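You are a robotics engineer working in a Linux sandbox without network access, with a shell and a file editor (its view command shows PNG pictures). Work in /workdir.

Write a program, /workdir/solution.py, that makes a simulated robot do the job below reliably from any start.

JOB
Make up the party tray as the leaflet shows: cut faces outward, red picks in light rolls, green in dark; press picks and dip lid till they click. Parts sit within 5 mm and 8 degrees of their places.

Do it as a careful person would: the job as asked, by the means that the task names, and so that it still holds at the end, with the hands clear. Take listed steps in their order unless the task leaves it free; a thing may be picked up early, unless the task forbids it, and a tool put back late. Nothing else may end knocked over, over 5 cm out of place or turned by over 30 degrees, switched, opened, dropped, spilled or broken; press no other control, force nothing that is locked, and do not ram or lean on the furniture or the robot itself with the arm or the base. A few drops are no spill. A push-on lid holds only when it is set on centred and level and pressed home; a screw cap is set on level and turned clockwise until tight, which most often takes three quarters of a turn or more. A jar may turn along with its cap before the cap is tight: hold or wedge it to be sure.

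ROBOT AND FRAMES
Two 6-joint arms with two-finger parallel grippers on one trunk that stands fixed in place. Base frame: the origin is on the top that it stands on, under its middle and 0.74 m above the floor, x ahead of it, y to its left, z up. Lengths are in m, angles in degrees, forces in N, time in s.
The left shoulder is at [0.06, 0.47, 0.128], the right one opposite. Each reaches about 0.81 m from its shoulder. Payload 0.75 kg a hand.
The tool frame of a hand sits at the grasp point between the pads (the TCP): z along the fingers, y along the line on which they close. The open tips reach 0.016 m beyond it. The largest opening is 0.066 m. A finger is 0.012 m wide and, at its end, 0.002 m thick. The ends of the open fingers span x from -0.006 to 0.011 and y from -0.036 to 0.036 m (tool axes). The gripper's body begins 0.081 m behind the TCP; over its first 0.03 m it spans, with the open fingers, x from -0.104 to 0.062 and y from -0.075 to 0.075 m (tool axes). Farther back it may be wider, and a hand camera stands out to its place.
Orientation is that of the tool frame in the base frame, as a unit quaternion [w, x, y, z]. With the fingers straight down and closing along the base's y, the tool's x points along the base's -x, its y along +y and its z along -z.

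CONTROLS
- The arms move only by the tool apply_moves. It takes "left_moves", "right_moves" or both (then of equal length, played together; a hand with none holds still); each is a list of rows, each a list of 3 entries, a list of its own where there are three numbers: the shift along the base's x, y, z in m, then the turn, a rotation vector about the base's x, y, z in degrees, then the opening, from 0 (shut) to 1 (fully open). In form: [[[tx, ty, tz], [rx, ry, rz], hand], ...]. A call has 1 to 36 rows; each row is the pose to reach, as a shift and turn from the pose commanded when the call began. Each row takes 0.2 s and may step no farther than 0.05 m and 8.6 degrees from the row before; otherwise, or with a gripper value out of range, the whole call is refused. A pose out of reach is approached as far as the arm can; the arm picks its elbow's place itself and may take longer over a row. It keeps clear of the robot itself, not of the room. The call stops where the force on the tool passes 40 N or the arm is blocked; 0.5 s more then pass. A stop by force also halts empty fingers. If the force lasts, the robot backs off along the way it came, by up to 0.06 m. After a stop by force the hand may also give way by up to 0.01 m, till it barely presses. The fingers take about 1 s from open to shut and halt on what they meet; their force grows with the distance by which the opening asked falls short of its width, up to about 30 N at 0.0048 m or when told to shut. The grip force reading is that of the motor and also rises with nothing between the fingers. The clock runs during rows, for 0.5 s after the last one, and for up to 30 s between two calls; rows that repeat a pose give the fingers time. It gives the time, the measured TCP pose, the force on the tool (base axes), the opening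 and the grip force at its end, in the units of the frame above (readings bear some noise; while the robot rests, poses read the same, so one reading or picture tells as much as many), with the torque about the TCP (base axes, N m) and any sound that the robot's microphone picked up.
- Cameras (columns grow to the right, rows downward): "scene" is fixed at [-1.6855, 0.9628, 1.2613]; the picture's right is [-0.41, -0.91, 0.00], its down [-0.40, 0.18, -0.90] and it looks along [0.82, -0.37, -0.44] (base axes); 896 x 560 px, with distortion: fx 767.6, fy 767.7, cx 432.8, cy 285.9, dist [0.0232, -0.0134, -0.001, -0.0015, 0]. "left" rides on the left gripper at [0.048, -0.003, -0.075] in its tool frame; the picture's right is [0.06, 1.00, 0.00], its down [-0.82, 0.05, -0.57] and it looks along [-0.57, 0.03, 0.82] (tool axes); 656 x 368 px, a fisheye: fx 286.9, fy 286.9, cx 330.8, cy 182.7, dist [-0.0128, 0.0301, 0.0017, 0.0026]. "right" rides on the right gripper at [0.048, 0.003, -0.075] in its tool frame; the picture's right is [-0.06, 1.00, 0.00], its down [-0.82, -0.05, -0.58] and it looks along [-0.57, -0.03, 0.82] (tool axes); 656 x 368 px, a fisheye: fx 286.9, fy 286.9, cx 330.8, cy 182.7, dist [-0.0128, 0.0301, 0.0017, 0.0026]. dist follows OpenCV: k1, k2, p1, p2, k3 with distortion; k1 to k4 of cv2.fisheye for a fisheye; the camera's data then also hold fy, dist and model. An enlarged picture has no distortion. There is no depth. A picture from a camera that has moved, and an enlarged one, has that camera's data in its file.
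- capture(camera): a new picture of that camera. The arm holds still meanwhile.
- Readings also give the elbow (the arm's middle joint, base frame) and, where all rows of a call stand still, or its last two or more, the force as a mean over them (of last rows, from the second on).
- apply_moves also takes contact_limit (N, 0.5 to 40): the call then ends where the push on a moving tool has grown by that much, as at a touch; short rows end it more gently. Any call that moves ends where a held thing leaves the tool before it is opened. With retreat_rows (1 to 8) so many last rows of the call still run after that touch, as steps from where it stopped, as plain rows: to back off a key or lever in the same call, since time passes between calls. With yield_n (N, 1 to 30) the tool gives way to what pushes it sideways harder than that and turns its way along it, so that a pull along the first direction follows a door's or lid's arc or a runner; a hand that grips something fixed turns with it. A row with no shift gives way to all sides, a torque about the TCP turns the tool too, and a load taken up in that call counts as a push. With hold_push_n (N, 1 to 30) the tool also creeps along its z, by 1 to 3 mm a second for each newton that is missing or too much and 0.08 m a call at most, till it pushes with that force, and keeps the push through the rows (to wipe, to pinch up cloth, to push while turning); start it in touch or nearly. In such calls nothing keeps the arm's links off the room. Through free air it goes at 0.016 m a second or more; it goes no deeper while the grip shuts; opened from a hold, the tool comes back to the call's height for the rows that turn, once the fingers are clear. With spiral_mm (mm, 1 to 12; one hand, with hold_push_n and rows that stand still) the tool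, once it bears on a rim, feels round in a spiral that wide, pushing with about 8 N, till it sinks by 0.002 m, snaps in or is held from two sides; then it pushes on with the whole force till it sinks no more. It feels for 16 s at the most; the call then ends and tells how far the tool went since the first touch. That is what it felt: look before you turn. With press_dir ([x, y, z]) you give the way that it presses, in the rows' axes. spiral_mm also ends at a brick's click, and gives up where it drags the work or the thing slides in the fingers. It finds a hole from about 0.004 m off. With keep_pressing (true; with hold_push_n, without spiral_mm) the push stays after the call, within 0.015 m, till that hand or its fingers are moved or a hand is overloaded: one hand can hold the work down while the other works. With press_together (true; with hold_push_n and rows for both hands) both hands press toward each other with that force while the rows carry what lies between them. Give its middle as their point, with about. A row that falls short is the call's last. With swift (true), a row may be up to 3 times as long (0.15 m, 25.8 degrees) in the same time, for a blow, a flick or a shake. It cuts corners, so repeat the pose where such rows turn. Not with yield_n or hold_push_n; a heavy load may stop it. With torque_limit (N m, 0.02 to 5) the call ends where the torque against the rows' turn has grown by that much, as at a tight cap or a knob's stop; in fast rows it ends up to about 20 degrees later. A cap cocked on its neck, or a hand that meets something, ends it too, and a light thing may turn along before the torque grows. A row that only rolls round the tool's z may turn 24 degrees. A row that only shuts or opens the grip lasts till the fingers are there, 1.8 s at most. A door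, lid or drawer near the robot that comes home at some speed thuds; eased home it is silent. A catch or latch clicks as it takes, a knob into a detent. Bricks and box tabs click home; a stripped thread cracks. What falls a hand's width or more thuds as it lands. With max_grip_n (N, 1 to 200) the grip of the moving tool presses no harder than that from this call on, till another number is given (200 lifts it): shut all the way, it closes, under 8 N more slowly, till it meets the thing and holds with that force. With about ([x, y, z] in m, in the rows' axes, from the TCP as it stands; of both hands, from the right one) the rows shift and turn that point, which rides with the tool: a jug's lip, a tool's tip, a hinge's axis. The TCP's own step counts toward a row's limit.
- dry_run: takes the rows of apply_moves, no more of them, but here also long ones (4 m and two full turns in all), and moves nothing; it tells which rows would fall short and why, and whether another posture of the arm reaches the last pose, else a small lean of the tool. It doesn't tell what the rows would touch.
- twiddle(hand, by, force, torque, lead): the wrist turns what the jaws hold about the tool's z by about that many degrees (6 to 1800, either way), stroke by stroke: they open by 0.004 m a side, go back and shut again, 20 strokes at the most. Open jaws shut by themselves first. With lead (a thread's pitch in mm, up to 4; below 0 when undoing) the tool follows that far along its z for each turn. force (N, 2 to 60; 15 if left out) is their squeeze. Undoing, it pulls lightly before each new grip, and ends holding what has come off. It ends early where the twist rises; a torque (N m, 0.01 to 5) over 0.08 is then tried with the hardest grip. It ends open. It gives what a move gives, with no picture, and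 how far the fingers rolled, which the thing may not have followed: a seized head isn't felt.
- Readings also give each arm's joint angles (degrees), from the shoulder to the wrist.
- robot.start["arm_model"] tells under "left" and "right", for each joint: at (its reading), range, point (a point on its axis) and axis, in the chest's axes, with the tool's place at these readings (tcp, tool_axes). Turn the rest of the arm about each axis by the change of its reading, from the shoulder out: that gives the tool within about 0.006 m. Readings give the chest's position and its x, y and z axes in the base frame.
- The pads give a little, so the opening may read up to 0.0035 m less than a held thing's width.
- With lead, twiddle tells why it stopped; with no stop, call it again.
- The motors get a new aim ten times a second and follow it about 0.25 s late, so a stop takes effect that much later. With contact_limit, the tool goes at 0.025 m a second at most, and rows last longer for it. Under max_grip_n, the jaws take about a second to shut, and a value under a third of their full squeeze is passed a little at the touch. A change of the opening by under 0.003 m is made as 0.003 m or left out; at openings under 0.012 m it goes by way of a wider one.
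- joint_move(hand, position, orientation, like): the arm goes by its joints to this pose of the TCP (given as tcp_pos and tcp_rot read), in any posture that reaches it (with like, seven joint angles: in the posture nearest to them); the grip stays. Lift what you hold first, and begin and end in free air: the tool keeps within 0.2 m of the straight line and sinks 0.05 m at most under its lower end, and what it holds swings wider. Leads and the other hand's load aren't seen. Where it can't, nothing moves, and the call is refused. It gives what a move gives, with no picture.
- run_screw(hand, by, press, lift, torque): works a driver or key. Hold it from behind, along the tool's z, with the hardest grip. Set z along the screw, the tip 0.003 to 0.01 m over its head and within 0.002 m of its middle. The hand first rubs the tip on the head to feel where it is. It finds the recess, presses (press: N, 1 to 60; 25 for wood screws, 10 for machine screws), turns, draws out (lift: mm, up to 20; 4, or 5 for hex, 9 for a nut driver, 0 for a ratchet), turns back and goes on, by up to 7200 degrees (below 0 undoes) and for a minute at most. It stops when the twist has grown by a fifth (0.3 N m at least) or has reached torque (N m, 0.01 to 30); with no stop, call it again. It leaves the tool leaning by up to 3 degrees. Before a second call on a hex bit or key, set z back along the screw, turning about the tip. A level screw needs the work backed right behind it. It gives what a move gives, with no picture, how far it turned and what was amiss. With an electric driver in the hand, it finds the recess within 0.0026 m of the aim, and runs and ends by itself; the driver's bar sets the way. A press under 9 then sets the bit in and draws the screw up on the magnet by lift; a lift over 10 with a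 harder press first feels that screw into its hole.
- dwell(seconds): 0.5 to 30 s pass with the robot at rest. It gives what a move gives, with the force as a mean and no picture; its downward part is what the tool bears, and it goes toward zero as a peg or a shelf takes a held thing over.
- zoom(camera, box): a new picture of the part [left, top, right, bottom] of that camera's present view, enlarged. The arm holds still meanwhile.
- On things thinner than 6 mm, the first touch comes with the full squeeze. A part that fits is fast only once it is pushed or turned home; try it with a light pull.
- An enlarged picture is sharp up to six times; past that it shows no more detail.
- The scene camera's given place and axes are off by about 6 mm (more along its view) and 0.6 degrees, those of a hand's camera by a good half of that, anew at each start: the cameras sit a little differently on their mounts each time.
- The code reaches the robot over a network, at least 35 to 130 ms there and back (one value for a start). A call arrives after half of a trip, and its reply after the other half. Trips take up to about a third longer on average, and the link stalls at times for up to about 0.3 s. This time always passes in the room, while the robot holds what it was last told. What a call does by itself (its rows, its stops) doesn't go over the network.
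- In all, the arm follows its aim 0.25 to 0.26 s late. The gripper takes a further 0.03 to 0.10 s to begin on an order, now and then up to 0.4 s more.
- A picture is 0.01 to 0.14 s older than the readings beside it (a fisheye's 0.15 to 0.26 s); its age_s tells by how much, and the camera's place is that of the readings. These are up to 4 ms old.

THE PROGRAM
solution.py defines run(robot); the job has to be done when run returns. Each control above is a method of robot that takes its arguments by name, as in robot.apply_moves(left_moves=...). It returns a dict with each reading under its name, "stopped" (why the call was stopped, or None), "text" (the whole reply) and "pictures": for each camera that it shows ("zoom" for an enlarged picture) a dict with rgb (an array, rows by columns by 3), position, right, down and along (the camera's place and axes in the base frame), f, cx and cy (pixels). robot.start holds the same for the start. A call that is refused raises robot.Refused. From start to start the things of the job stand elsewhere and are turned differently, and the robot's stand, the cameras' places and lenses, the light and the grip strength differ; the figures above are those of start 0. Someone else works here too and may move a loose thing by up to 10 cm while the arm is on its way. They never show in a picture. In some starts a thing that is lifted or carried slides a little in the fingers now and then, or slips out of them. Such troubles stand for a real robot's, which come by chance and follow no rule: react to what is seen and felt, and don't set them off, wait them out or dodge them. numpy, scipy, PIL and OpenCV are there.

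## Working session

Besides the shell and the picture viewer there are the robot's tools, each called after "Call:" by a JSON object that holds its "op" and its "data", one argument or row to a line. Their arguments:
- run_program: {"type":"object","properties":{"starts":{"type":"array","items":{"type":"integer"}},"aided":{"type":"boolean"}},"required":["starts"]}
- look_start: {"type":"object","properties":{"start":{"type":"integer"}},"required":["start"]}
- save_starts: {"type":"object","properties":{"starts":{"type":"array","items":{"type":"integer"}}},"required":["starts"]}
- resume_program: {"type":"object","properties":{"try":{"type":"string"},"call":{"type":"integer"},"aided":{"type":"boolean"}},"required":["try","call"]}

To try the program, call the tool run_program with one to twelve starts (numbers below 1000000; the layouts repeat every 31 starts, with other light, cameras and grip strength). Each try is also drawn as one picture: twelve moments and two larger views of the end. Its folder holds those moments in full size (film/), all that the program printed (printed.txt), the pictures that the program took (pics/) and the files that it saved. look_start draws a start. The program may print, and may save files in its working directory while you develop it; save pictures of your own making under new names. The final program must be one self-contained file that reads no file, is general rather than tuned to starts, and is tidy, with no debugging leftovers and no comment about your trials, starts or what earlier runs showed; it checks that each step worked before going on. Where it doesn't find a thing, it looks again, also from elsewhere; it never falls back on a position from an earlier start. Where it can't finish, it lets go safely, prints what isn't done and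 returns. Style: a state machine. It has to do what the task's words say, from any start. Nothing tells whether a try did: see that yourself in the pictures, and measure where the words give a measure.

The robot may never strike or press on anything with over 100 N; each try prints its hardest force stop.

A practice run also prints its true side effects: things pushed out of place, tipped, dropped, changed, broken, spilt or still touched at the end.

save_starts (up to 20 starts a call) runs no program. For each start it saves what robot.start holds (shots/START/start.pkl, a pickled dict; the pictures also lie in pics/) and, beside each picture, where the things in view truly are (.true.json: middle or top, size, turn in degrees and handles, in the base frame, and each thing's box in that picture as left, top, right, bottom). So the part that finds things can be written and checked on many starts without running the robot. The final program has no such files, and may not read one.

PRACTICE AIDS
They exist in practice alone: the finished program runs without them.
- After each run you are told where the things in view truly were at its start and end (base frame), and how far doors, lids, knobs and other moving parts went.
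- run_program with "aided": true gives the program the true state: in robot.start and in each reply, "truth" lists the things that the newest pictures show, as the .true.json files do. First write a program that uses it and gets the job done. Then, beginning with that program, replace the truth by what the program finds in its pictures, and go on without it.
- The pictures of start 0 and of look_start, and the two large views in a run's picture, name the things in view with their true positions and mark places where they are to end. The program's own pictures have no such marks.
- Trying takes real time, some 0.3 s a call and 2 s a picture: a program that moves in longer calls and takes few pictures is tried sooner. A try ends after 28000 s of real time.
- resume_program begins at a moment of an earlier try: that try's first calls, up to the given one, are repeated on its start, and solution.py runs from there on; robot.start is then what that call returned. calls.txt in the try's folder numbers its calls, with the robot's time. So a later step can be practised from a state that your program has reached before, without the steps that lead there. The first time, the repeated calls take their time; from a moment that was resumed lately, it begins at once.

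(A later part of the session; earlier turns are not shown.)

```bash
cd /workdir && cat src/60_table.py src/70_planner.py
```

```text
# --------------------------------------------------------------- the table

class Place:
    """Where a part belongs: on the platter, or on the part that fills another place."""

    def __init__(self, name, under, local):
        self.name, self.under, self.local = name, under, local
        self.part, self.clicked, self.presses = None, False, 0

    @property
    def base(self):
        return self.under.part if isinstance(self.under, Place) else self.under

    @property
    def pose(self):
        return self.base.pose @ self.local

    @property
    def done(self):
        return self.part is not None and (self.clicked or not self.part.PROUD)

    def is_filled_by(self, part):
        """Whether the part sits here, or would with a press."""
        if part.name != self.name or self.base is None or isinstance(part.base, Arm):
            return False
        seen, leeway = inv(self.pose) @ part.pose, 2 if self.clicked else 1
        off = apply(seen, part.HUB) - part.HUB
        turn = heading(np.abs(seen[:3, 0])) if len(part.SPINS) == 2 else 0
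        return (norm(off[:2]) < 4.5 * MM * leeway and off[2] < 3 * MM + part.PROUD
                and max(tilt_of(seen), turn) < 6.5 * DEG * leeway)


class Table:
    """What is known of the things on the table; a thing that has not been found has no pose."""

    ROBOT = (turned((55, 0), (55, 900)), *(piece + [0.05, y, 0] for y in (-0.47, 0.47) for piece in (
        turned((115, 0), (115, 25)), turned((80, 0), (80, 200)))))

    def __init__(self):
        self.platter = Platter("platter")
        self.rack, self.board, self.leaflet = RackBoard("board with the picks"), Board("board"), Leaflet("leaflet")
        self.parts = [Cup("dip cup"), Lid("dip lid")] + [kind(name) for kind, name in (
            (Roll, "light roll"), (Roll, "dark roll"), (Pick, "red pick"), (Pick, "green pick")) for _ in range(3)]
        self.places = self.leaflet_steps()

    def leaflet_steps(self):
        """All places in the order of the leaflet; the far pocket takes a dark roll."""
        ring = Place("dip cup", self.platter, frame(position=UP * Platter.FLOOR))
        pocket = frame(rz(np.pi / 2), [Platter.POCKET, 0, Platter.FLOOR])
        light, dark = ([Place(name, self.platter, frame(rz(turn + first)) @ pocket) for turn in turns(3)]
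                       for name, first in (("light roll", np.pi), ("dark roll", 0)))
        picks = [Place(name, roll, frame(position=UP * (Roll.HEIGHT - Pick.SINK)))
                 for name, rolls in (("red pick", light), ("green pick", dark)) for roll in rolls]
        return [ring, Place("dip lid", ring, frame(position=UP * (Cup.HEIGHT - Lid.SINK))), *light, *dark, *picks]

    @property
    def found(self):
        return [part for part in self.parts if part.local is not None]

    def held_by(self, arm):
        return next((part for part in self.parts if part.base is arm), None)

    def forget(self, part):
        for other in self.parts:
            if part in (other, other.base):
                other.base = other.local = None

    def assign(self):
        """Note which part fills which place."""
        for place in self.places:
            place.part = next((part for part in self.found if place.is_filled_by(part)), None)
            if place.part:
                place.part.attach(place.base)

    def relief(self, without=None):
        """The heights of all things, but for one part and what is stuck in it."""
        things = [thing for thing in (self.platter, self.rack, self.board, self.leaflet) if thing.local is not None]
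        things += [part for part in self.found if without is None or without not in (part, part.base)]
        return Relief([*self.ROBOT, *(solid for thing in things for solid in thing.solids())])

    def mask(self, picture, thing=None):
        """What the picture may show of a thing: all but the fingers and the parts in front of it."""
        hidden = np.zeros_like(picture.clear)
        for part in self.found:
            pose = picture.tool @ part.local if part.base is picture.arm else part.pose
            behind = isinstance(thing, (Roll, Cup, Pick)) and part.base is not thing and (
                norm(apply(pose, part.HUB) - picture.eye) > norm(thing.centre - picture.eye))
            if part is not thing and not behind and picture.depth(apply(pose, part.HUB)) > 0.04:
                for piece in part.PIECES:
                    hidden |= picture.outline(apply(pose, piece))
        return picture.clear & (cv2.dilate(hidden, np.ones((7, 7))) == 0)

    def masks(self, pictures, thing=None):
        return {picture: self.mask(picture, thing) for picture in pictures}

    # From afar

    @staticmethod
    def best_views(pictures, spot, count=4):
        """The pictures that show most of what lies round a spot."""
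        ring = spot + circle(0.025, 0, 8)[0]
        worth = {picture: picture.read(picture.clear, ring).mean() ** 2 / norm(spot - picture.eye) for picture in pictures}
        return [picture for picture in sorted(worth, key=worth.get)[::-1][:count] if worth[picture] > 0.8]

    def find_fixtures(self, pictures):
        masks, step = self.masks(pictures), 0.008
        places = lattice(np.arange(0.26, 0.45, step), np.arange(0.18, 0.46, step), np.arange(-15, 16, 3) * DEG)
        self.rack.locate(masks, np.vstack([places, places * [1, -1, 1]]))
        self.board.locate(masks, places * [1, -np.sign(self.rack.centre[1]), 1])
        self.leaflet.locate(masks, lattice(np.arange(0.5, 0.64, step), np.arange(-0.16, 0.16, step), np.arange(-9, 10, 3) * DEG))

    def find_platter(self, pictures):
        masks = self.masks(self.best_views(pictures, self.platter.centre, 5))
        fit = self.platter.find(masks, self.platter.level, [0.02, 0.02, 0.002, 0.002, 0.002, 0.2])
        if fit.share < 0.4:
            raise Trouble("the platter is not seen")
        self.platter.pose = fit.pose

    def polish(self, part, pictures, guesses):
        """The best fit of a part from guesses near it; it gets the part's name if it is good."""
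        part.pose = guesses[0]
        masks = self.masks(self.best_views(pictures, part.centre), part)
        fits = [part.fit(guess, masks, (6, 4, 3, 2.5, 2), part.spread(guess, 0.005, 0.004, 0.1, 0.15), 0.8) for guess in guesses]
        for fit in fits:
            fit.merit = fit.share + 0.12 * (tilt_of(fit.pose) < 30 * DEG)
        fit = max(fits, key=lambda fit: fit.merit)
        fit.name = part.identify(fit.pose, masks) if fit.share > 0.55 and fit.count > 70 else None
        return fit

    def explain(self, part, spot, pictures):
        """The pose in which a missing part best explains what is seen at a spot."""
        guesses = list(part.guesses(spot))
        part.pose = guesses[0]
        masks = self.masks(self.best_views(pictures, spot, 3), part)
        fits = [part.fit(guess, masks, (20, 14, 9, 6, 4), part.spread(guess, 0.012, 0.007, 0.3, 0.4), 1.0) for guess in guesses]
        fits.sort(key=lambda fit: -fit.share)
        upright = [fit for fit in fits[3:] if tilt_of(fit.pose) < 30 * DEG]
        best = self.polish(part, pictures, [fit.pose for fit in fits[:3] + upright[:2]])
        if best.name:
            best = self.polish(part, pictures, part.rocked(best.pose))
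        part.pose = None
        return best

    def is_possible(self, part, pose):
        """Whether a part at that pose rests on something and is not inside another part."""
        corners, points = apply(pose, part.corners), apply(pose, np.vstack([part.body, part.HUB]))
        gap = np.min(corners[:, 2] - self.relief(part).under(corners, 0.016))
        return gap < 0.009 and not any(other.contains(points) for other in self.found if other is not part)

    def search(self, kind, pictures):
        """Look everywhere for the missing parts of that kind, and again as long as some turn up."""
        missing = [part for part in self.parts if isinstance(part, kind) and part.local is None]
        spots = missing[0].spots(Overhead(self.masks(pictures), self.relief())) if missing else []
        fits = [self.explain(missing[0], spot, pictures) for spot in spots]
        for fit in sorted(fits, key=lambda fit: -fit.merit):
            part = next((part for part in missing if part.name == fit.name and part.local is None), None)
            if part and self.is_possible(part, fit.pose):
                part.pose = fit.pose
        if any(part.local is not None for part in missing):
            self.search(kind, pictures)

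    def confirm(self, parts, pictures):
        """Fit those parts anew, and forget each that is not where it was."""
        for part in parts:
            if part.local is not None and not isinstance(part.base, Arm):
                fit = self.polish(part, pictures, part.rocked(part.pose))
                if fit.name == part.name:
                    part.pose = fit.pose
                else:
                    self.forget(part)

    # From close by

    def sight(self, part, pictures, shift, height, tilt, turn):
        """Fit a part that is in plain view, allowing for those errors."""
        masks, range_ = self.masks(pictures, part), norm(part.centre - pictures[-1].eye)
        reaches = [reach for reach in (24, 16, 10, 6, 4, 2.5, 2) if reach < max(800 * shift / range_, 5)]
        guesses = part.rocked(part.pose) if tilt > 0.05 else [part.pose]
        fits = [part.fit(guess, masks, reaches, part.spread(guess, shift, height, tilt, turn), 0.9) for guess in guesses]
        fit = max(fits, key=lambda fit: fit.share + 0.05 * (fit is fits[0]))
        if fit.share < 0.5:
            raise Trouble(f"the {part.name} is not seen where it should be")
        part.pose = fit.pose

    def sight_platter(self, picture):
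        fit = self.platter.fit(self.platter.level, self.masks([picture]), (8, 5, 3, 2), [0.003] * 3 + [0.004, 0.004, 0.02], 0.7)
        if fit.share < 0.4:
            raise Trouble("the platter is not seen where it was")
        self.platter.pose = fit.pose


# ---------------------------------------------------------------- planning

# One carry: the tool's pose in the part's frame, and the place or else the pose that the part goes to.
Move = namedtuple("Move", "cost arm part grip hold place rest")


class Planner:
    """Chooses grips, goals and routes that keep the joints in range and the hand clear of things."""

    BACK, FLIGHT = 0.05, 0.085
    TIGHT = np.array([np.inf, 6, 3, 1.5, 0.7, 0.2, 0, 0])
    CRAMPED = np.array([1000, 100, 40, 20, 8, 3, 1, 0])

    def __init__(self, table, arms):
        self.table, self.arms = table, arms

    def rate(self, arm, relief, tools, opening, rise):
        """What it costs to work at each tool pose, coming along the fingers or from that far above."""
        cost = np.full(tools.shape[:-2], np.inf)
        able = tools[..., 2, 2] < -0.55
        tools = tools[able]
        poses = np.stack([tools, backed(tools, self.BACK / 2), backed(tools, self.BACK), shifted(tools, UP * rise)], 1)
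        spare, shape = arm.spare(poses).min(1), arm.shape(opening)
        room = np.zeros(len(tools), int)
        room[spare > 0] = relief.room(apply(poses[spare > 0, :3], shape), ramp(-shape[:, 2], -0.013, 0.03)).min(1)
        lean = np.pi - tilt_of(tools)
        cost[able] = self.TIGHT[room] + 3 * ramp(-spare, -12 * DEG, 0) ** 2 + (lean / (40 * DEG)) ** 2
        return cost

    def ways(self, arm, relief, part, pose, letting_go):
        """The cost of holding a part at a pose for each grip, spin and lean, and the holds themselves."""
        spins = frame(rz(part.SPINS + (heading(pose[2]) if len(part.SPINS) > 2 else 0)))
        holds = np.array([spins[:, None] @ part.holds(grip) for grip in part.GRIPS])
        costs = [self.rate(arm, relief, pose @ hold, part.release(grip) if letting_go else grip.opening * MM, part.RISE)
                 + (grip.cost + part.awkward(hold[0])) / 2 for grip, hold in zip(part.GRIPS, holds)]
        return np.array(costs), holds

    def carries(self, part, pose, goals, relief):
        """The cheapest carry by each arm from a pose to each goal, which is a place or a pose."""
        moves = []
        for arm in self.arms:
            take, holds = self.ways(arm, relief, part, pose, False)
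            for goal in goals if np.isfinite(take).any() else ():
                place, rest = (goal, None) if isinstance(goal, Place) else (None, goal)
                total = take + self.ways(arm, relief, part, goal.pose if place else rest, True)[0].min(1, keepdims=True)
                best = np.unravel_index(total.argmin(), total.shape)
                if np.isfinite(total[best]):
                    moves.append(Move(total[best], arm, part, part.GRIPS[best[0]], holds[best], place, rest))
        return sorted(moves, key=lambda move: move.cost)

    def rests(self, part, relief, rests):
        """Poses on level, free spots where a part can be put down to be gripped anew."""
        spots = lattice(np.arange(0.13, 0.42, 0.02), np.arange(-0.44, 0.45, 0.02), [0])
        spots[:, 2] = relief.under(spots)
        around = relief.under(spots[:, None] + circle(0.03, 0, 16)[0], 0.024) - spots[:, None, 2]
        near = relief.under(spots[:, None] + circle(0.04, 0, 16)[0]) - spots[:, None, 2]
        spots = list(spots[(spots[:, 2] < 0.011) & (around.max(1) < MM) & (near.min(1) > -MM)])
        chosen = []
        for spot in sorted(spots, key=lambda spot: norm(spot - [0.15, 0, 0])):
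            if len(chosen) < 5 and all(norm(spot - other) > 0.08 for other in chosen):
                chosen.append(spot)
        return [part.resting(rz(turn) @ rest, spot) for spot in chosen for rest, count in rests
                for turn in turns(count) * part.period(rest)]

    def regrips(self, part, places, relief):
        """First halves of the ways to bring a part to one of the places with a stop in between."""
        pose = part.lifted(relief)
        if tilt_of(pose) > 120 * DEG:
            return self.carries(part, pose, self.rests(part, relief, part.RESTS[1:2]), relief)[:1]
        firsts = {}
        for move in self.carries(part, pose, self.rests(part, relief, part.RESTS[:1]), relief) if part.STANDS else ():
            firsts.setdefault(move.rest.tobytes(), move)
        return [first._replace(cost=first.cost + second.cost + 2.5) for first in list(firsts.values())[:16]
                for second in self.carries(part, first.rest, places, relief)[:1]]

    def best_move(self, places):
        """The cheapest way to go on with those places, which all take the same kind of part."""
        seated = [place.part for place in self.table.places if place not in places]
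        reliefs = {part: self.table.relief(part) for part in self.table.found if part.name == places[0].name and part not in seated}
        moves = [move for part, relief in reliefs.items() for move in self.carries(part, part.lifted(relief), places, relief)]
        if min((move.cost for move in moves), default=np.inf) > 3.2:
            moves += [move for part, relief in reliefs.items() for move in self.regrips(part, places, relief)]
        if not moves:
            raise Trouble(f"no {places[0].name} is found that can be gripped and put in its place")
        return min(moves, key=lambda move: move.cost)

    def goal(self, move, poses):
        """Of those poses and their spins, the one that suits the part as it sits in the hand, or None."""
        part = move.part
        goals = (np.array(poses)[:, None] @ frame(rz(part.SPINS))).reshape(-1, 4, 4)
        cost = self.rate(move.arm, self.table.relief(part), goals @ inv(part.local), part.release(move.grip), part.RISE)
        return goals[cost.argmin()] if np.isfinite(cost).any() else None

    def press(self, part):
        """The arm and the pose with which shut fingertips best press on top of a part."""
        tools = part.pose @ frame(rz(turns(24)))[:, None] @ part.holds(Grip(0, part.HEIGHT / MM, Arm.TIP[2] / MM, 0, 0, 0))
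        relief = self.table.relief(part)
        costs = np.array([self.rate(arm, relief, tools, 0, 0.01) for arm in self.arms]) + 10 * (1 + tools[..., 2, 2])
        if not np.isfinite(costs).any():
            raise Trouble(f"the {part.name} is out of reach of a press")
        best = np.unravel_index(costs.argmin(), costs.shape)
        return self.arms[best[0]], tools[best[1:]]

    @staticmethod
    def raised(arm, pose, heights):
        """For each height that can be reached, the pose lifted by it and drawn in no more than need be."""
        inward = unit((arm.links.shoulder - pose[:3, 3]) * [1, 1, 0])
        for height in heights:
            poses = shifted(pose, UP * height + np.arange(0, 0.13, 0.015)[:, None] * inward)
            yield from poses[arm.spare(poses) > 0][:1]

    def route(self, arm, goal):
        """Joint positions that lead to a pose, well above everything while the hand travels."""
        load = self.table.held_by(arm)
        relief = self.table.relief(load)
        points = np.vstack([arm.shape(arm.width)] + ([apply(load.local, load.corners)] if load else []))

        def strain(a, b):
            path = apply(arm.pose_at(np.linspace(a, b, 2 + int(arm.rows_between(a, b, 0.06)))), points)
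            low = ramp(-path[1:, :, 2].min(1), -self.FLIGHT, 0.02 - self.FLIGHT)
            travel = norm(np.diff(path[..., :2], axis=0)).max(1)
            return np.sum(0.5 + self.CRAMPED[relief.room(path[1:])] + 2000 * low * travel)

        start, end = arm.q, arm.solve(goal)
        outs, ins = ([q] + [arm.solve(pose) for pose in self.raised(arm, arm.pose_at(q), (0.03, 0.06, 0.1, 0.15))] for q in (start, end))
        leaving = [0] + [2 + strain(start, q) for q in outs[1:]]
        arriving = [0] + [2 + strain(q, end) for q in ins[1:]]
        cost, out, in_ = min((leaving[a] + strain(outs[a], ins[b]) + arriving[b], a, b) for a, b in product(range(len(outs)), range(len(ins))))
        if cost > 4 * self.CRAMPED[0]:
            raise Trouble(f"the {arm.side} arm finds no free way")
        return outs[out:out + 1] * (out > 0) + ins[in_:in_ + 1] * (in_ > 0) + [end]
```

```bash
cd /workdir && cat src/10_geometry.py src/20_kinematics.py src/30_picture.py
```

```text
"""Make up the party tray: dip, lid, light rolls, dark rolls, red picks, green picks.

The hand cameras survey the table and calibrate the arms against the platter. Every part is then
found by fitting its shape to the edges in the pictures, looked at again before it is gripped,
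lined up over its place by sight and checked once it has been let go. Lengths are in metres and
angles in radians unless a factor MM or DEG says otherwise.
"""

import re
import time
from collections import Counter, namedtuple
from contextlib import suppress
from enum import Enum, auto
from functools import cached_property
from itertools import product

import cv2
import numpy as np
from scipy.optimize import least_squares
from scipy.spatial import ConvexHull
from scipy.spatial.transform import Rotation

MM = 1e-3
DEG = np.pi / 180
UP = np.array([0.0, 0.0, 1.0])


class Trouble(Exception):
    """A step did not work out; the text says what was seen or felt."""


class Stopped(Trouble):
    """The robot ended a move early."""


# ---------------------------------------------------------------- geometry

def about(axis, angle):
    """Rotation matrices about the x, y or z axis, for an angle or an array of angles."""
    matrix = np.zeros(np.shape(angle) + (3, 3))
    a, b = (axis + 1) % 3, (axis + 2) % 3
    matrix[..., axis, axis] = 1
    matrix[..., a, a] = matrix[..., b, b] = np.cos(angle)
    matrix[..., b, a] = np.sin(angle)
    matrix[..., a, b] = -np.sin(angle)
    return matrix


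def rx(angle):
    return about(0, angle)


def ry(angle):
    return about(1, angle)


def rz(angle):
    return about(2, angle)


def rot(vector):
    return cv2.Rodrigues(np.array(vector, float))[0]


def rotvec(matrix):
    return Rotation.from_matrix(matrix).as_rotvec()


def norm(vector):
    return np.linalg.norm(vector, axis=-1)


def unit(vector):
    return np.asarray(vector, float) / (norm(vector)[..., None] + 1e-12)


def frame(rotation=np.eye(3), position=(0, 0, 0)):
    """A 4 x 4 pose, or an array of them."""
    pose = np.zeros(np.broadcast_shapes(np.shape(rotation)[:-2], np.shape(position)[:-1]) + (4, 4))
    pose[..., :3, :3], pose[..., :3, 3], pose[..., 3, 3] = rotation, position, 1
    return pose


def inv(pose):
    return np.linalg.inv(pose)


def apply(pose, points):
    """Points taken from the pose's frame into its parent's; each pose of an array takes them all."""
    origin = pose[..., :3, 3] if np.ndim(points) == 1 else pose[..., None, :3, 3]
    return np.asarray(points, float) @ np.swapaxes(pose[..., :3, :3], -1, -2) + origin


def shifted(pose, shift):
    return frame(pose[..., :3, :3], pose[..., :3, 3] + shift)


def backed(pose, distance):
    """A tool pose drawn back along the fingers."""
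    return shifted(pose, -distance * pose[..., :3, 2])


def nudged(pose, step):
    """The pose shifted by step[:3] and turned about its own origin by step[3:]."""
    return frame(rot(step[3:6]) @ pose[:3, :3], pose[:3, 3] + step[:3])


def between(a, b):
    """The step that nudges pose a into pose b."""
    return np.r_[b[:3, 3] - a[:3, 3], rotvec(b[:3, :3] @ a[:3, :3].T)]


def heading(vector):
    return np.arctan2(vector[..., 1], vector[..., 0])


def tilt_of(pose):
    return np.arccos(np.clip(pose[..., 2, 2], -1, 1))


def downward(yaw, lean=0.0):
    """Fingers down, camera facing along yaw, fingertips swung that way by lean."""
    return rz(yaw) @ ry(np.pi - lean)


def turns(count):
    return np.arange(count) * 2 * np.pi / count


def lattice(*axes):
    """All combinations of the values given for each coordinate."""
    return np.stack(np.meshgrid(*axes, indexing="ij"), -1).reshape(-1, len(axes)).astype(float)


def circle(radius, height=0.0, count=48):
    """Points on a level circle, and the outward direction at each."""
    outward = rz(turns(count))[:, :, 0]
    return outward * radius + UP * height, outward


def rectangle(half_x, half_y, middle, rotation=np.eye(3)):
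    """Points on the sides of a rectangle, and the outward direction at each."""
    ends, sides = (np.linspace(-0.9, 0.9, int(half / 0.01) + 1) for half in (half_y, half_x))
    points = np.vstack([lattice([-1, 1], ends, [0]), lattice(sides, [-1, 1], [0])])
    return (points * [half_x, half_y, 0]) @ rotation.T + middle, np.trunc(points) @ rotation.T


def block(*spans):
    """Corners of a box from its spans in mm."""
    return lattice(*spans) * MM


def turned(*profile):
    """Corners of a round, convex piece from (radius, height) pairs in mm."""
    return np.vstack([circle(radius * MM, height * MM, 32)[0] for radius, height in profile])


def extruded(profile, half_length):
    """Corners of a piece from one half of its section, (x, z) in mm, drawn out along y."""
    return np.array([(sx * x, sy * half_length, z) for x, z in profile for sx in (-1, 1) for sy in (-1, 1)]) * MM


# -------------------------------------------------------------- kinematics

class Linkage:
    """Six joints: waist, shoulder, elbow, forearm roll, wrist pitch, wrist roll."""

    LOW = np.array([-150, -60, 27, -100, 18, -166]) * DEG
    HIGH = np.array([150, 64, 165, 100, 119, 166]) * DEG
    STIFFNESS = np.array([150, 250, 280, 70, 130, 30])

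    def __init__(self, start, side):
        model = start["arm_model"][side]
        point = np.array(model["point"])
        self.signs = np.array([-1, 1, 1, -1, 1, -1]) if side == "left" else np.ones(6)
        q = self.angles(model["at"])
        self.shoulder = point[1] + np.array(start["chest position"])
        self.upper = (rz(q[0]) @ ry(q[1])).T @ (point[3] - point[1]) * [1, 0, 1]
        self.fore = norm(point[5] - point[3])
        self.hand = norm(np.array(model["tcp"]) - point[5])

    def angles(self, reading):
        return np.array(reading)[[0, 1, 3, 4, 5, 6]] * self.signs * DEG

    def chain(self, q):
        """Tool pose, a point on each joint's axis, and the axes, for one set of angles or many."""
        q = np.moveaxis(q, -1, 0)
        waist = rz(q[0])
        arm = waist @ ry(q[1])
        elbow = self.shoulder + arm @ self.upper
        fore = arm @ ry(q[2])
        wrist = elbow + fore[..., 2] * self.fore
        rolled = fore @ rz(q[3])
        hand = rolled @ ry(q[4])
        pose = frame(hand @ rz(q[5]), wrist + hand[..., 2] * self.hand)
        points = np.broadcast_arrays(self.shoulder, self.shoulder, elbow, wrist, wrist, wrist)
        axes = waist[..., 2], waist[..., 1], waist[..., 1], fore[..., 2], rolled[..., 1], hand[..., 2]
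        return pose, np.array(points), np.array(axes)

    def forward(self, q):
        return self.chain(q)[0]

    def jacobian(self, q, point=(0, 0, 0)):
        pose, points, axes = self.chain(q)
        return np.vstack([np.cross(axes, apply(pose, point) - points).T, axes.T])

    def inverse(self, pose):
        """Joint angles for a pose or an array of poses; one out of reach leaves the elbow straight."""
        wrist = pose[..., :3, 3] - self.hand * pose[..., :3, 2] - self.shoulder
        upper, crook = norm(self.upper), np.arctan2(self.upper[0], self.upper[2])
        cosine = np.clip((norm(wrist) ** 2 - upper ** 2 - self.fore ** 2) / (2 * upper * self.fore), -1, 1)
        bend, waist = np.arccos(cosine), heading(wrist)
        lift = (np.arctan2(norm(wrist[..., :2]), wrist[..., 2]) - crook
                - np.arctan2(self.fore * np.sin(bend), upper + self.fore * cosine))
        w = ry(-lift - bend - crook) @ rz(-waist) @ pose[..., :3, :3]
        return np.stack([waist, lift, bend + crook, heading(w[..., 2]), tilt_of(w),
                         np.arctan2(w[..., 2, 1], -w[..., 2, 0])], -1)

    def sag_and_stick(self, q):
        """How far each motor's aim leads it at rest, and the half width of its dead band."""
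        pose, points, axes = self.chain(q)
        moment = (0.4 * (points[2] - points[1]) + 0.3 * (points[2] + points[3] - 2 * points[1])
                  + 0.9 * (apply(pose, [-0.01, 0, -0.11]) - points[1]))
        load = -9.81 * np.cross(moment, UP) @ axes[1]
        sag = np.array([0, -0.06 - 0.155 * load, -0.5, 0, -0.08, 0])
        stick = np.array([0.13, 0.2 + 0.085 * abs(load), 0.3, 0.15, 0.17, 0.15])
        return sag * DEG, stick * DEG


# ---------------------------------------------------------------- pictures

def ramp(image, low, high):
    return np.clip((image - low) / (high - low), 0, 1)


def camera_pose(data):
    axes = np.array([data["right"], data["down"], data["along"]], float).T
    return frame(rot(rotvec(axes)), data["position"])


def finger_points(points, width, side):
    """Points of a finger, given in mm from its pad, in the tool frame."""
    return (np.array(points, float) * MM + [0, width / 2, 0]) * [1, side, 1]


class Picture:
    """An undistorted picture from a hand camera, with the hand's state when it was taken."""

    FINGER = (((-1.5, 0, 16.5), (9.2, 0, 16.5), (9.2, 0.5, 15), (-22, 5.7, -45), (19, 17.5, -28), (19, 3, -28)),
              ((19, 3, -28), (19, 70, -28), (-22, 5.7, -45), (25, 3, -50), (25, 70, -50), (-28, 7, -60)))

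    def __init__(self, arm, rgb, f, centre):
        self.arm, self.q, self.width = arm, arm.q, arm.width
        self.rgb, self.f, self.centre = np.ascontiguousarray(rgb), f, np.array(centre)
        self.register()

    def register(self):
        """Place the picture by the arm's present calibration."""
        self.tool = self.arm.pose_at(self.q)
        self.camera = self.tool @ self.arm.mount
        self.eye = self.camera[:3, 3]

    def depth(self, points):
        return (points - self.eye) @ self.camera[:3, 2]

    def project(self, points):
        seen = (np.asarray(points) - self.eye) @ self.camera[:3, :3]
        return np.clip(seen[..., :2] / np.maximum(seen[..., 2:], 1e-3) * self.f + self.centre, -9000, 9000)

    def scale(self, point):
        """Pixels to a metre at that point."""
        return self.f / max(self.depth(point), 0.02)

    def read(self, image, points):
        return self.sample(image, self.project(points))

    @staticmethod
    def sample(image, pixels):
        grid = np.asarray(pixels, np.float32)
        flat = grid.reshape(-1, grid.shape[-2], 2)
        values = cv2.remap(image, flat[..., 0], flat[..., 1], cv2.INTER_LINEAR, borderValue=0)
        return values.reshape(grid.shape[:-1] + image.shape[2:])

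    def outline(self, points):
        """Mask of the convex hull of the points."""
        mask = np.zeros(self.rgb.shape[:2], np.uint8)
        hull = cv2.convexHull(self.project(points).astype(np.float32))
        return cv2.fillConvexPoly(mask, np.round(hull * 8).astype(np.int32), 1, shift=3)

    @cached_property
    def colour(self):
        """Red, green and blue, lightly smoothed and with the camera's colour cast taken out."""
        return cv2.GaussianBlur(self.rgb.astype(np.float32), (0, 0), 0.7) * self.arm.balance

    @cached_property
    def grey(self):
        return self.colour.mean(2)

    @cached_property
    def blue(self):
        return self.colour[..., 2].copy()

    @cached_property
    def green(self):
        return self.colour[..., 1] - self.colour[..., 0]

    @cached_property
    def warm(self):
        """Bright where bread or filling is seen, dark on the grey and white things."""
        chroma = np.max([self.tint(0, 2), self.tint(1, 2), self.tint(0, 1)], 0)
        return 120 * ramp(chroma, 0.09, 0.26) + 50 * ramp(chroma, 0.3, 0.55)

    @cached_property
    def vivid(self):
        return np.dstack([self.colour, self.warm])

    @cached_property
    def clear(self):
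        """Mask of what the fingers leave in view."""
        hidden = sum(self.outline(apply(self.tool, finger_points(part, self.width, side)))
                     for part in self.FINGER for side in (-1, 1))
        hidden[[0, -1]] = hidden[:, [0, -1]] = 1
        grow = 2 * int(self.f / 90) + 1
        return (cv2.dilate(hidden, np.ones((grow, grow), np.uint8)) == 0).astype(np.uint8)

    def tint(self, more, less):
        """By how much one colour channel outweighs another, as a logarithm."""
        return np.log((self.colour[..., more] + 8) / (self.colour[..., less] + 8))

    def normals(self, points, along, outward):
        """Pixels of points on edges, and the edges' normals in the picture."""
        pixels = self.project(points)
        tangent = self.project(points + 1e-4 * along) - pixels
        normals = unit(tangent[:, ::-1] * [1, -1])
        facing = ((self.project(points + 1e-4 * outward) - pixels) * normals).sum(1)
        return pixels, normals * np.where(facing < 0, -1, 1)[:, None]

    def contour(self, pieces, count):
        """Points, pixels and normals along the outer contour of convex pieces."""
        rings = [piece[cv2.convexHull(self.project(piece).astype(np.float32), returnPoints=False)[:, 0]] for piece in pieces]
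        corners = [self.project(ring) for ring in rings]
        sides = [np.roll(ring, -1, 0) - ring for ring in corners]
        outwards = [unit(side[:, ::-1] * [1, -1]) for side in sides]
        pitch = max(norm(side).sum() for side in sides) / count + 1e-6
        rows = []
        for k, ring in enumerate(rings):
            length = np.r_[0, np.cumsum(norm(sides[k]))]
            at = np.interp(np.arange(pitch / 2, length[-1], pitch), length, np.arange(len(length)))
            index = at.astype(int)
            points = ring[index] + (np.roll(ring, -1, 0) - ring)[index] * (at - index)[:, None]
            pixels = self.project(points)
            outer = np.ones(len(at), bool)
            for other in set(range(len(rings))) - {k}:
                outer &= ((pixels[:, None] - corners[other]) * outwards[other]).sum(2).max(1) > 0
            rows.append(np.c_[points, pixels, outwards[k][index]][outer])
        return np.hsplit(np.vstack(rows), [3, 5])

    def edges(self, image, points, pixels, normals, reach, sign, faint, mask):
        """Seek the steepest step of the image along each normal.

        Each row of the result holds point, pixel found, normal and weight (0 where there is no step).
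        A step is faint below that share of the brightness. Points that the mask hides are left out.
        """
        keep = self.sample(mask, pixels) > 0 if len(pixels) else []
        if not np.any(keep):
            return np.zeros((0, 8))
        points, pixels, normals = points[keep], pixels[keep], normals[keep]
        pitch = max(0.5, reach / 30)
        steps = np.arange(-reach - 2 * pitch, reach + 2.01 * pitch, pitch)
        lines = pixels[:, None] + steps[:, None] * normals[:, None]
        profile = self.sample(image, lines)
        slope = (profile[:, 2:] - profile[:, :-2]) / np.sqrt(2 * pitch)
        slope = norm(slope) if slope.ndim == 3 else slope * sign if sign else np.abs(slope)
        slope = slope * self.sample(mask, lines[:, 1:-1]) / (self.sample(self.grey, lines).mean(1, keepdims=True) + 8)
        best = (slope * (1 - 0.3 * (steps[1:-1] / reach) ** 2))[:, 1:-1].argmax(1) + 1
        before, peak, after = (slope[np.arange(len(best)), best + k] for k in (-1, 0, 1))
        offset = steps[best + 1] + pitch * np.clip((before - after) / 2 / np.minimum(before - 2 * peak + after, -1e-9), -1, 1)
        found = pixels + offset[:, None] * normals
        cross = self.sample(image, found[:, None] + 1.5 * np.stack([normals, -normals, *(normals[:, ::-1] * [[[1, -1]], [[-1, 1]]])], 1))
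        across, along = (norm((cross[:, k] - cross[:, k + 1]).reshape(len(found), -1)) for k in (0, 2))
        weight = np.where((peak > faint) & (along < 0.7 * across), np.minimum(1, peak / faint / 3), 0)
        return np.c_[points, found, normals, weight]


class Fit:
    """A pose moved until a shape's edges lie on the edges found in the pictures.

    match(pose, picture, reach) gives the edges. Spread says how far the hub may be from the guess
    (along the base's axes) and how far the shape may be turned (about its own axes). Share is the
    part of the visible edges that ended up on the shape.
    """

    def __init__(self, match, guess, pictures, reaches, spread, grain=0.6, hub=(0, 0, 0)):
        hub = frame(position=hub)
        pose = guess = guess @ hub
        whiten = np.diag(1 / np.array(spread, float))
        whiten[3:, 3:] = whiten[3:, 3:] @ guess[:3, :3].T
        prior = whiten.T @ whiten
        self.count = self.share = 0
        for reach in reaches if pictures else ():
            found = [(picture, match(pose @ inv(hub), picture, reach * picture.f / 380)) for picture in pictures]
            found = [(picture, apply(inv(pose), rows[:, :3]), rows[:, 3:5], rows[:, 5:7], rows[:, 7])
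                     for picture, rows in found]
            weight = np.concatenate([item[4] for item in found])
            tolerance = max(grain, reach / 6)
            for _ in range(4):
                misfit, slopes = self.linearised(pose, found)
                trust = weight / (1 + (misfit / tolerance) ** 2) / (3 * tolerance) ** 2
                gradient = slopes.T @ (trust * misfit) + prior @ between(guess, pose)
                pose = nudged(pose, -np.linalg.solve(slopes.T @ (slopes * trust[:, None]) + prior, gradient))
            self.count = int(np.sum((weight > 0) & (np.abs(misfit) < 2 * grain)))
            self.share = self.count / max(len(weight), 25)
        self.pose = pose @ inv(hub)

    @staticmethod
    def linearised(pose, found):
        misfits, slopes = [], []
        for picture, points, pixels, normals, _ in found:
            points = apply(pose, points)
            flat = (picture.project(points) - picture.centre) / picture.f
            zoom = picture.f / np.maximum(picture.depth(points), 1e-3)
            pull = np.c_[normals, -(normals * flat).sum(1)] @ picture.camera[:3, :3].T * zoom[:, None]
            misfits.append(((flat * picture.f + picture.centre - pixels) * normals).sum(1))
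            slopes.append(np.c_[pull, np.cross(points - pose[:3, 3], pull)])
        return np.concatenate(misfits), np.vstack(slopes)
```

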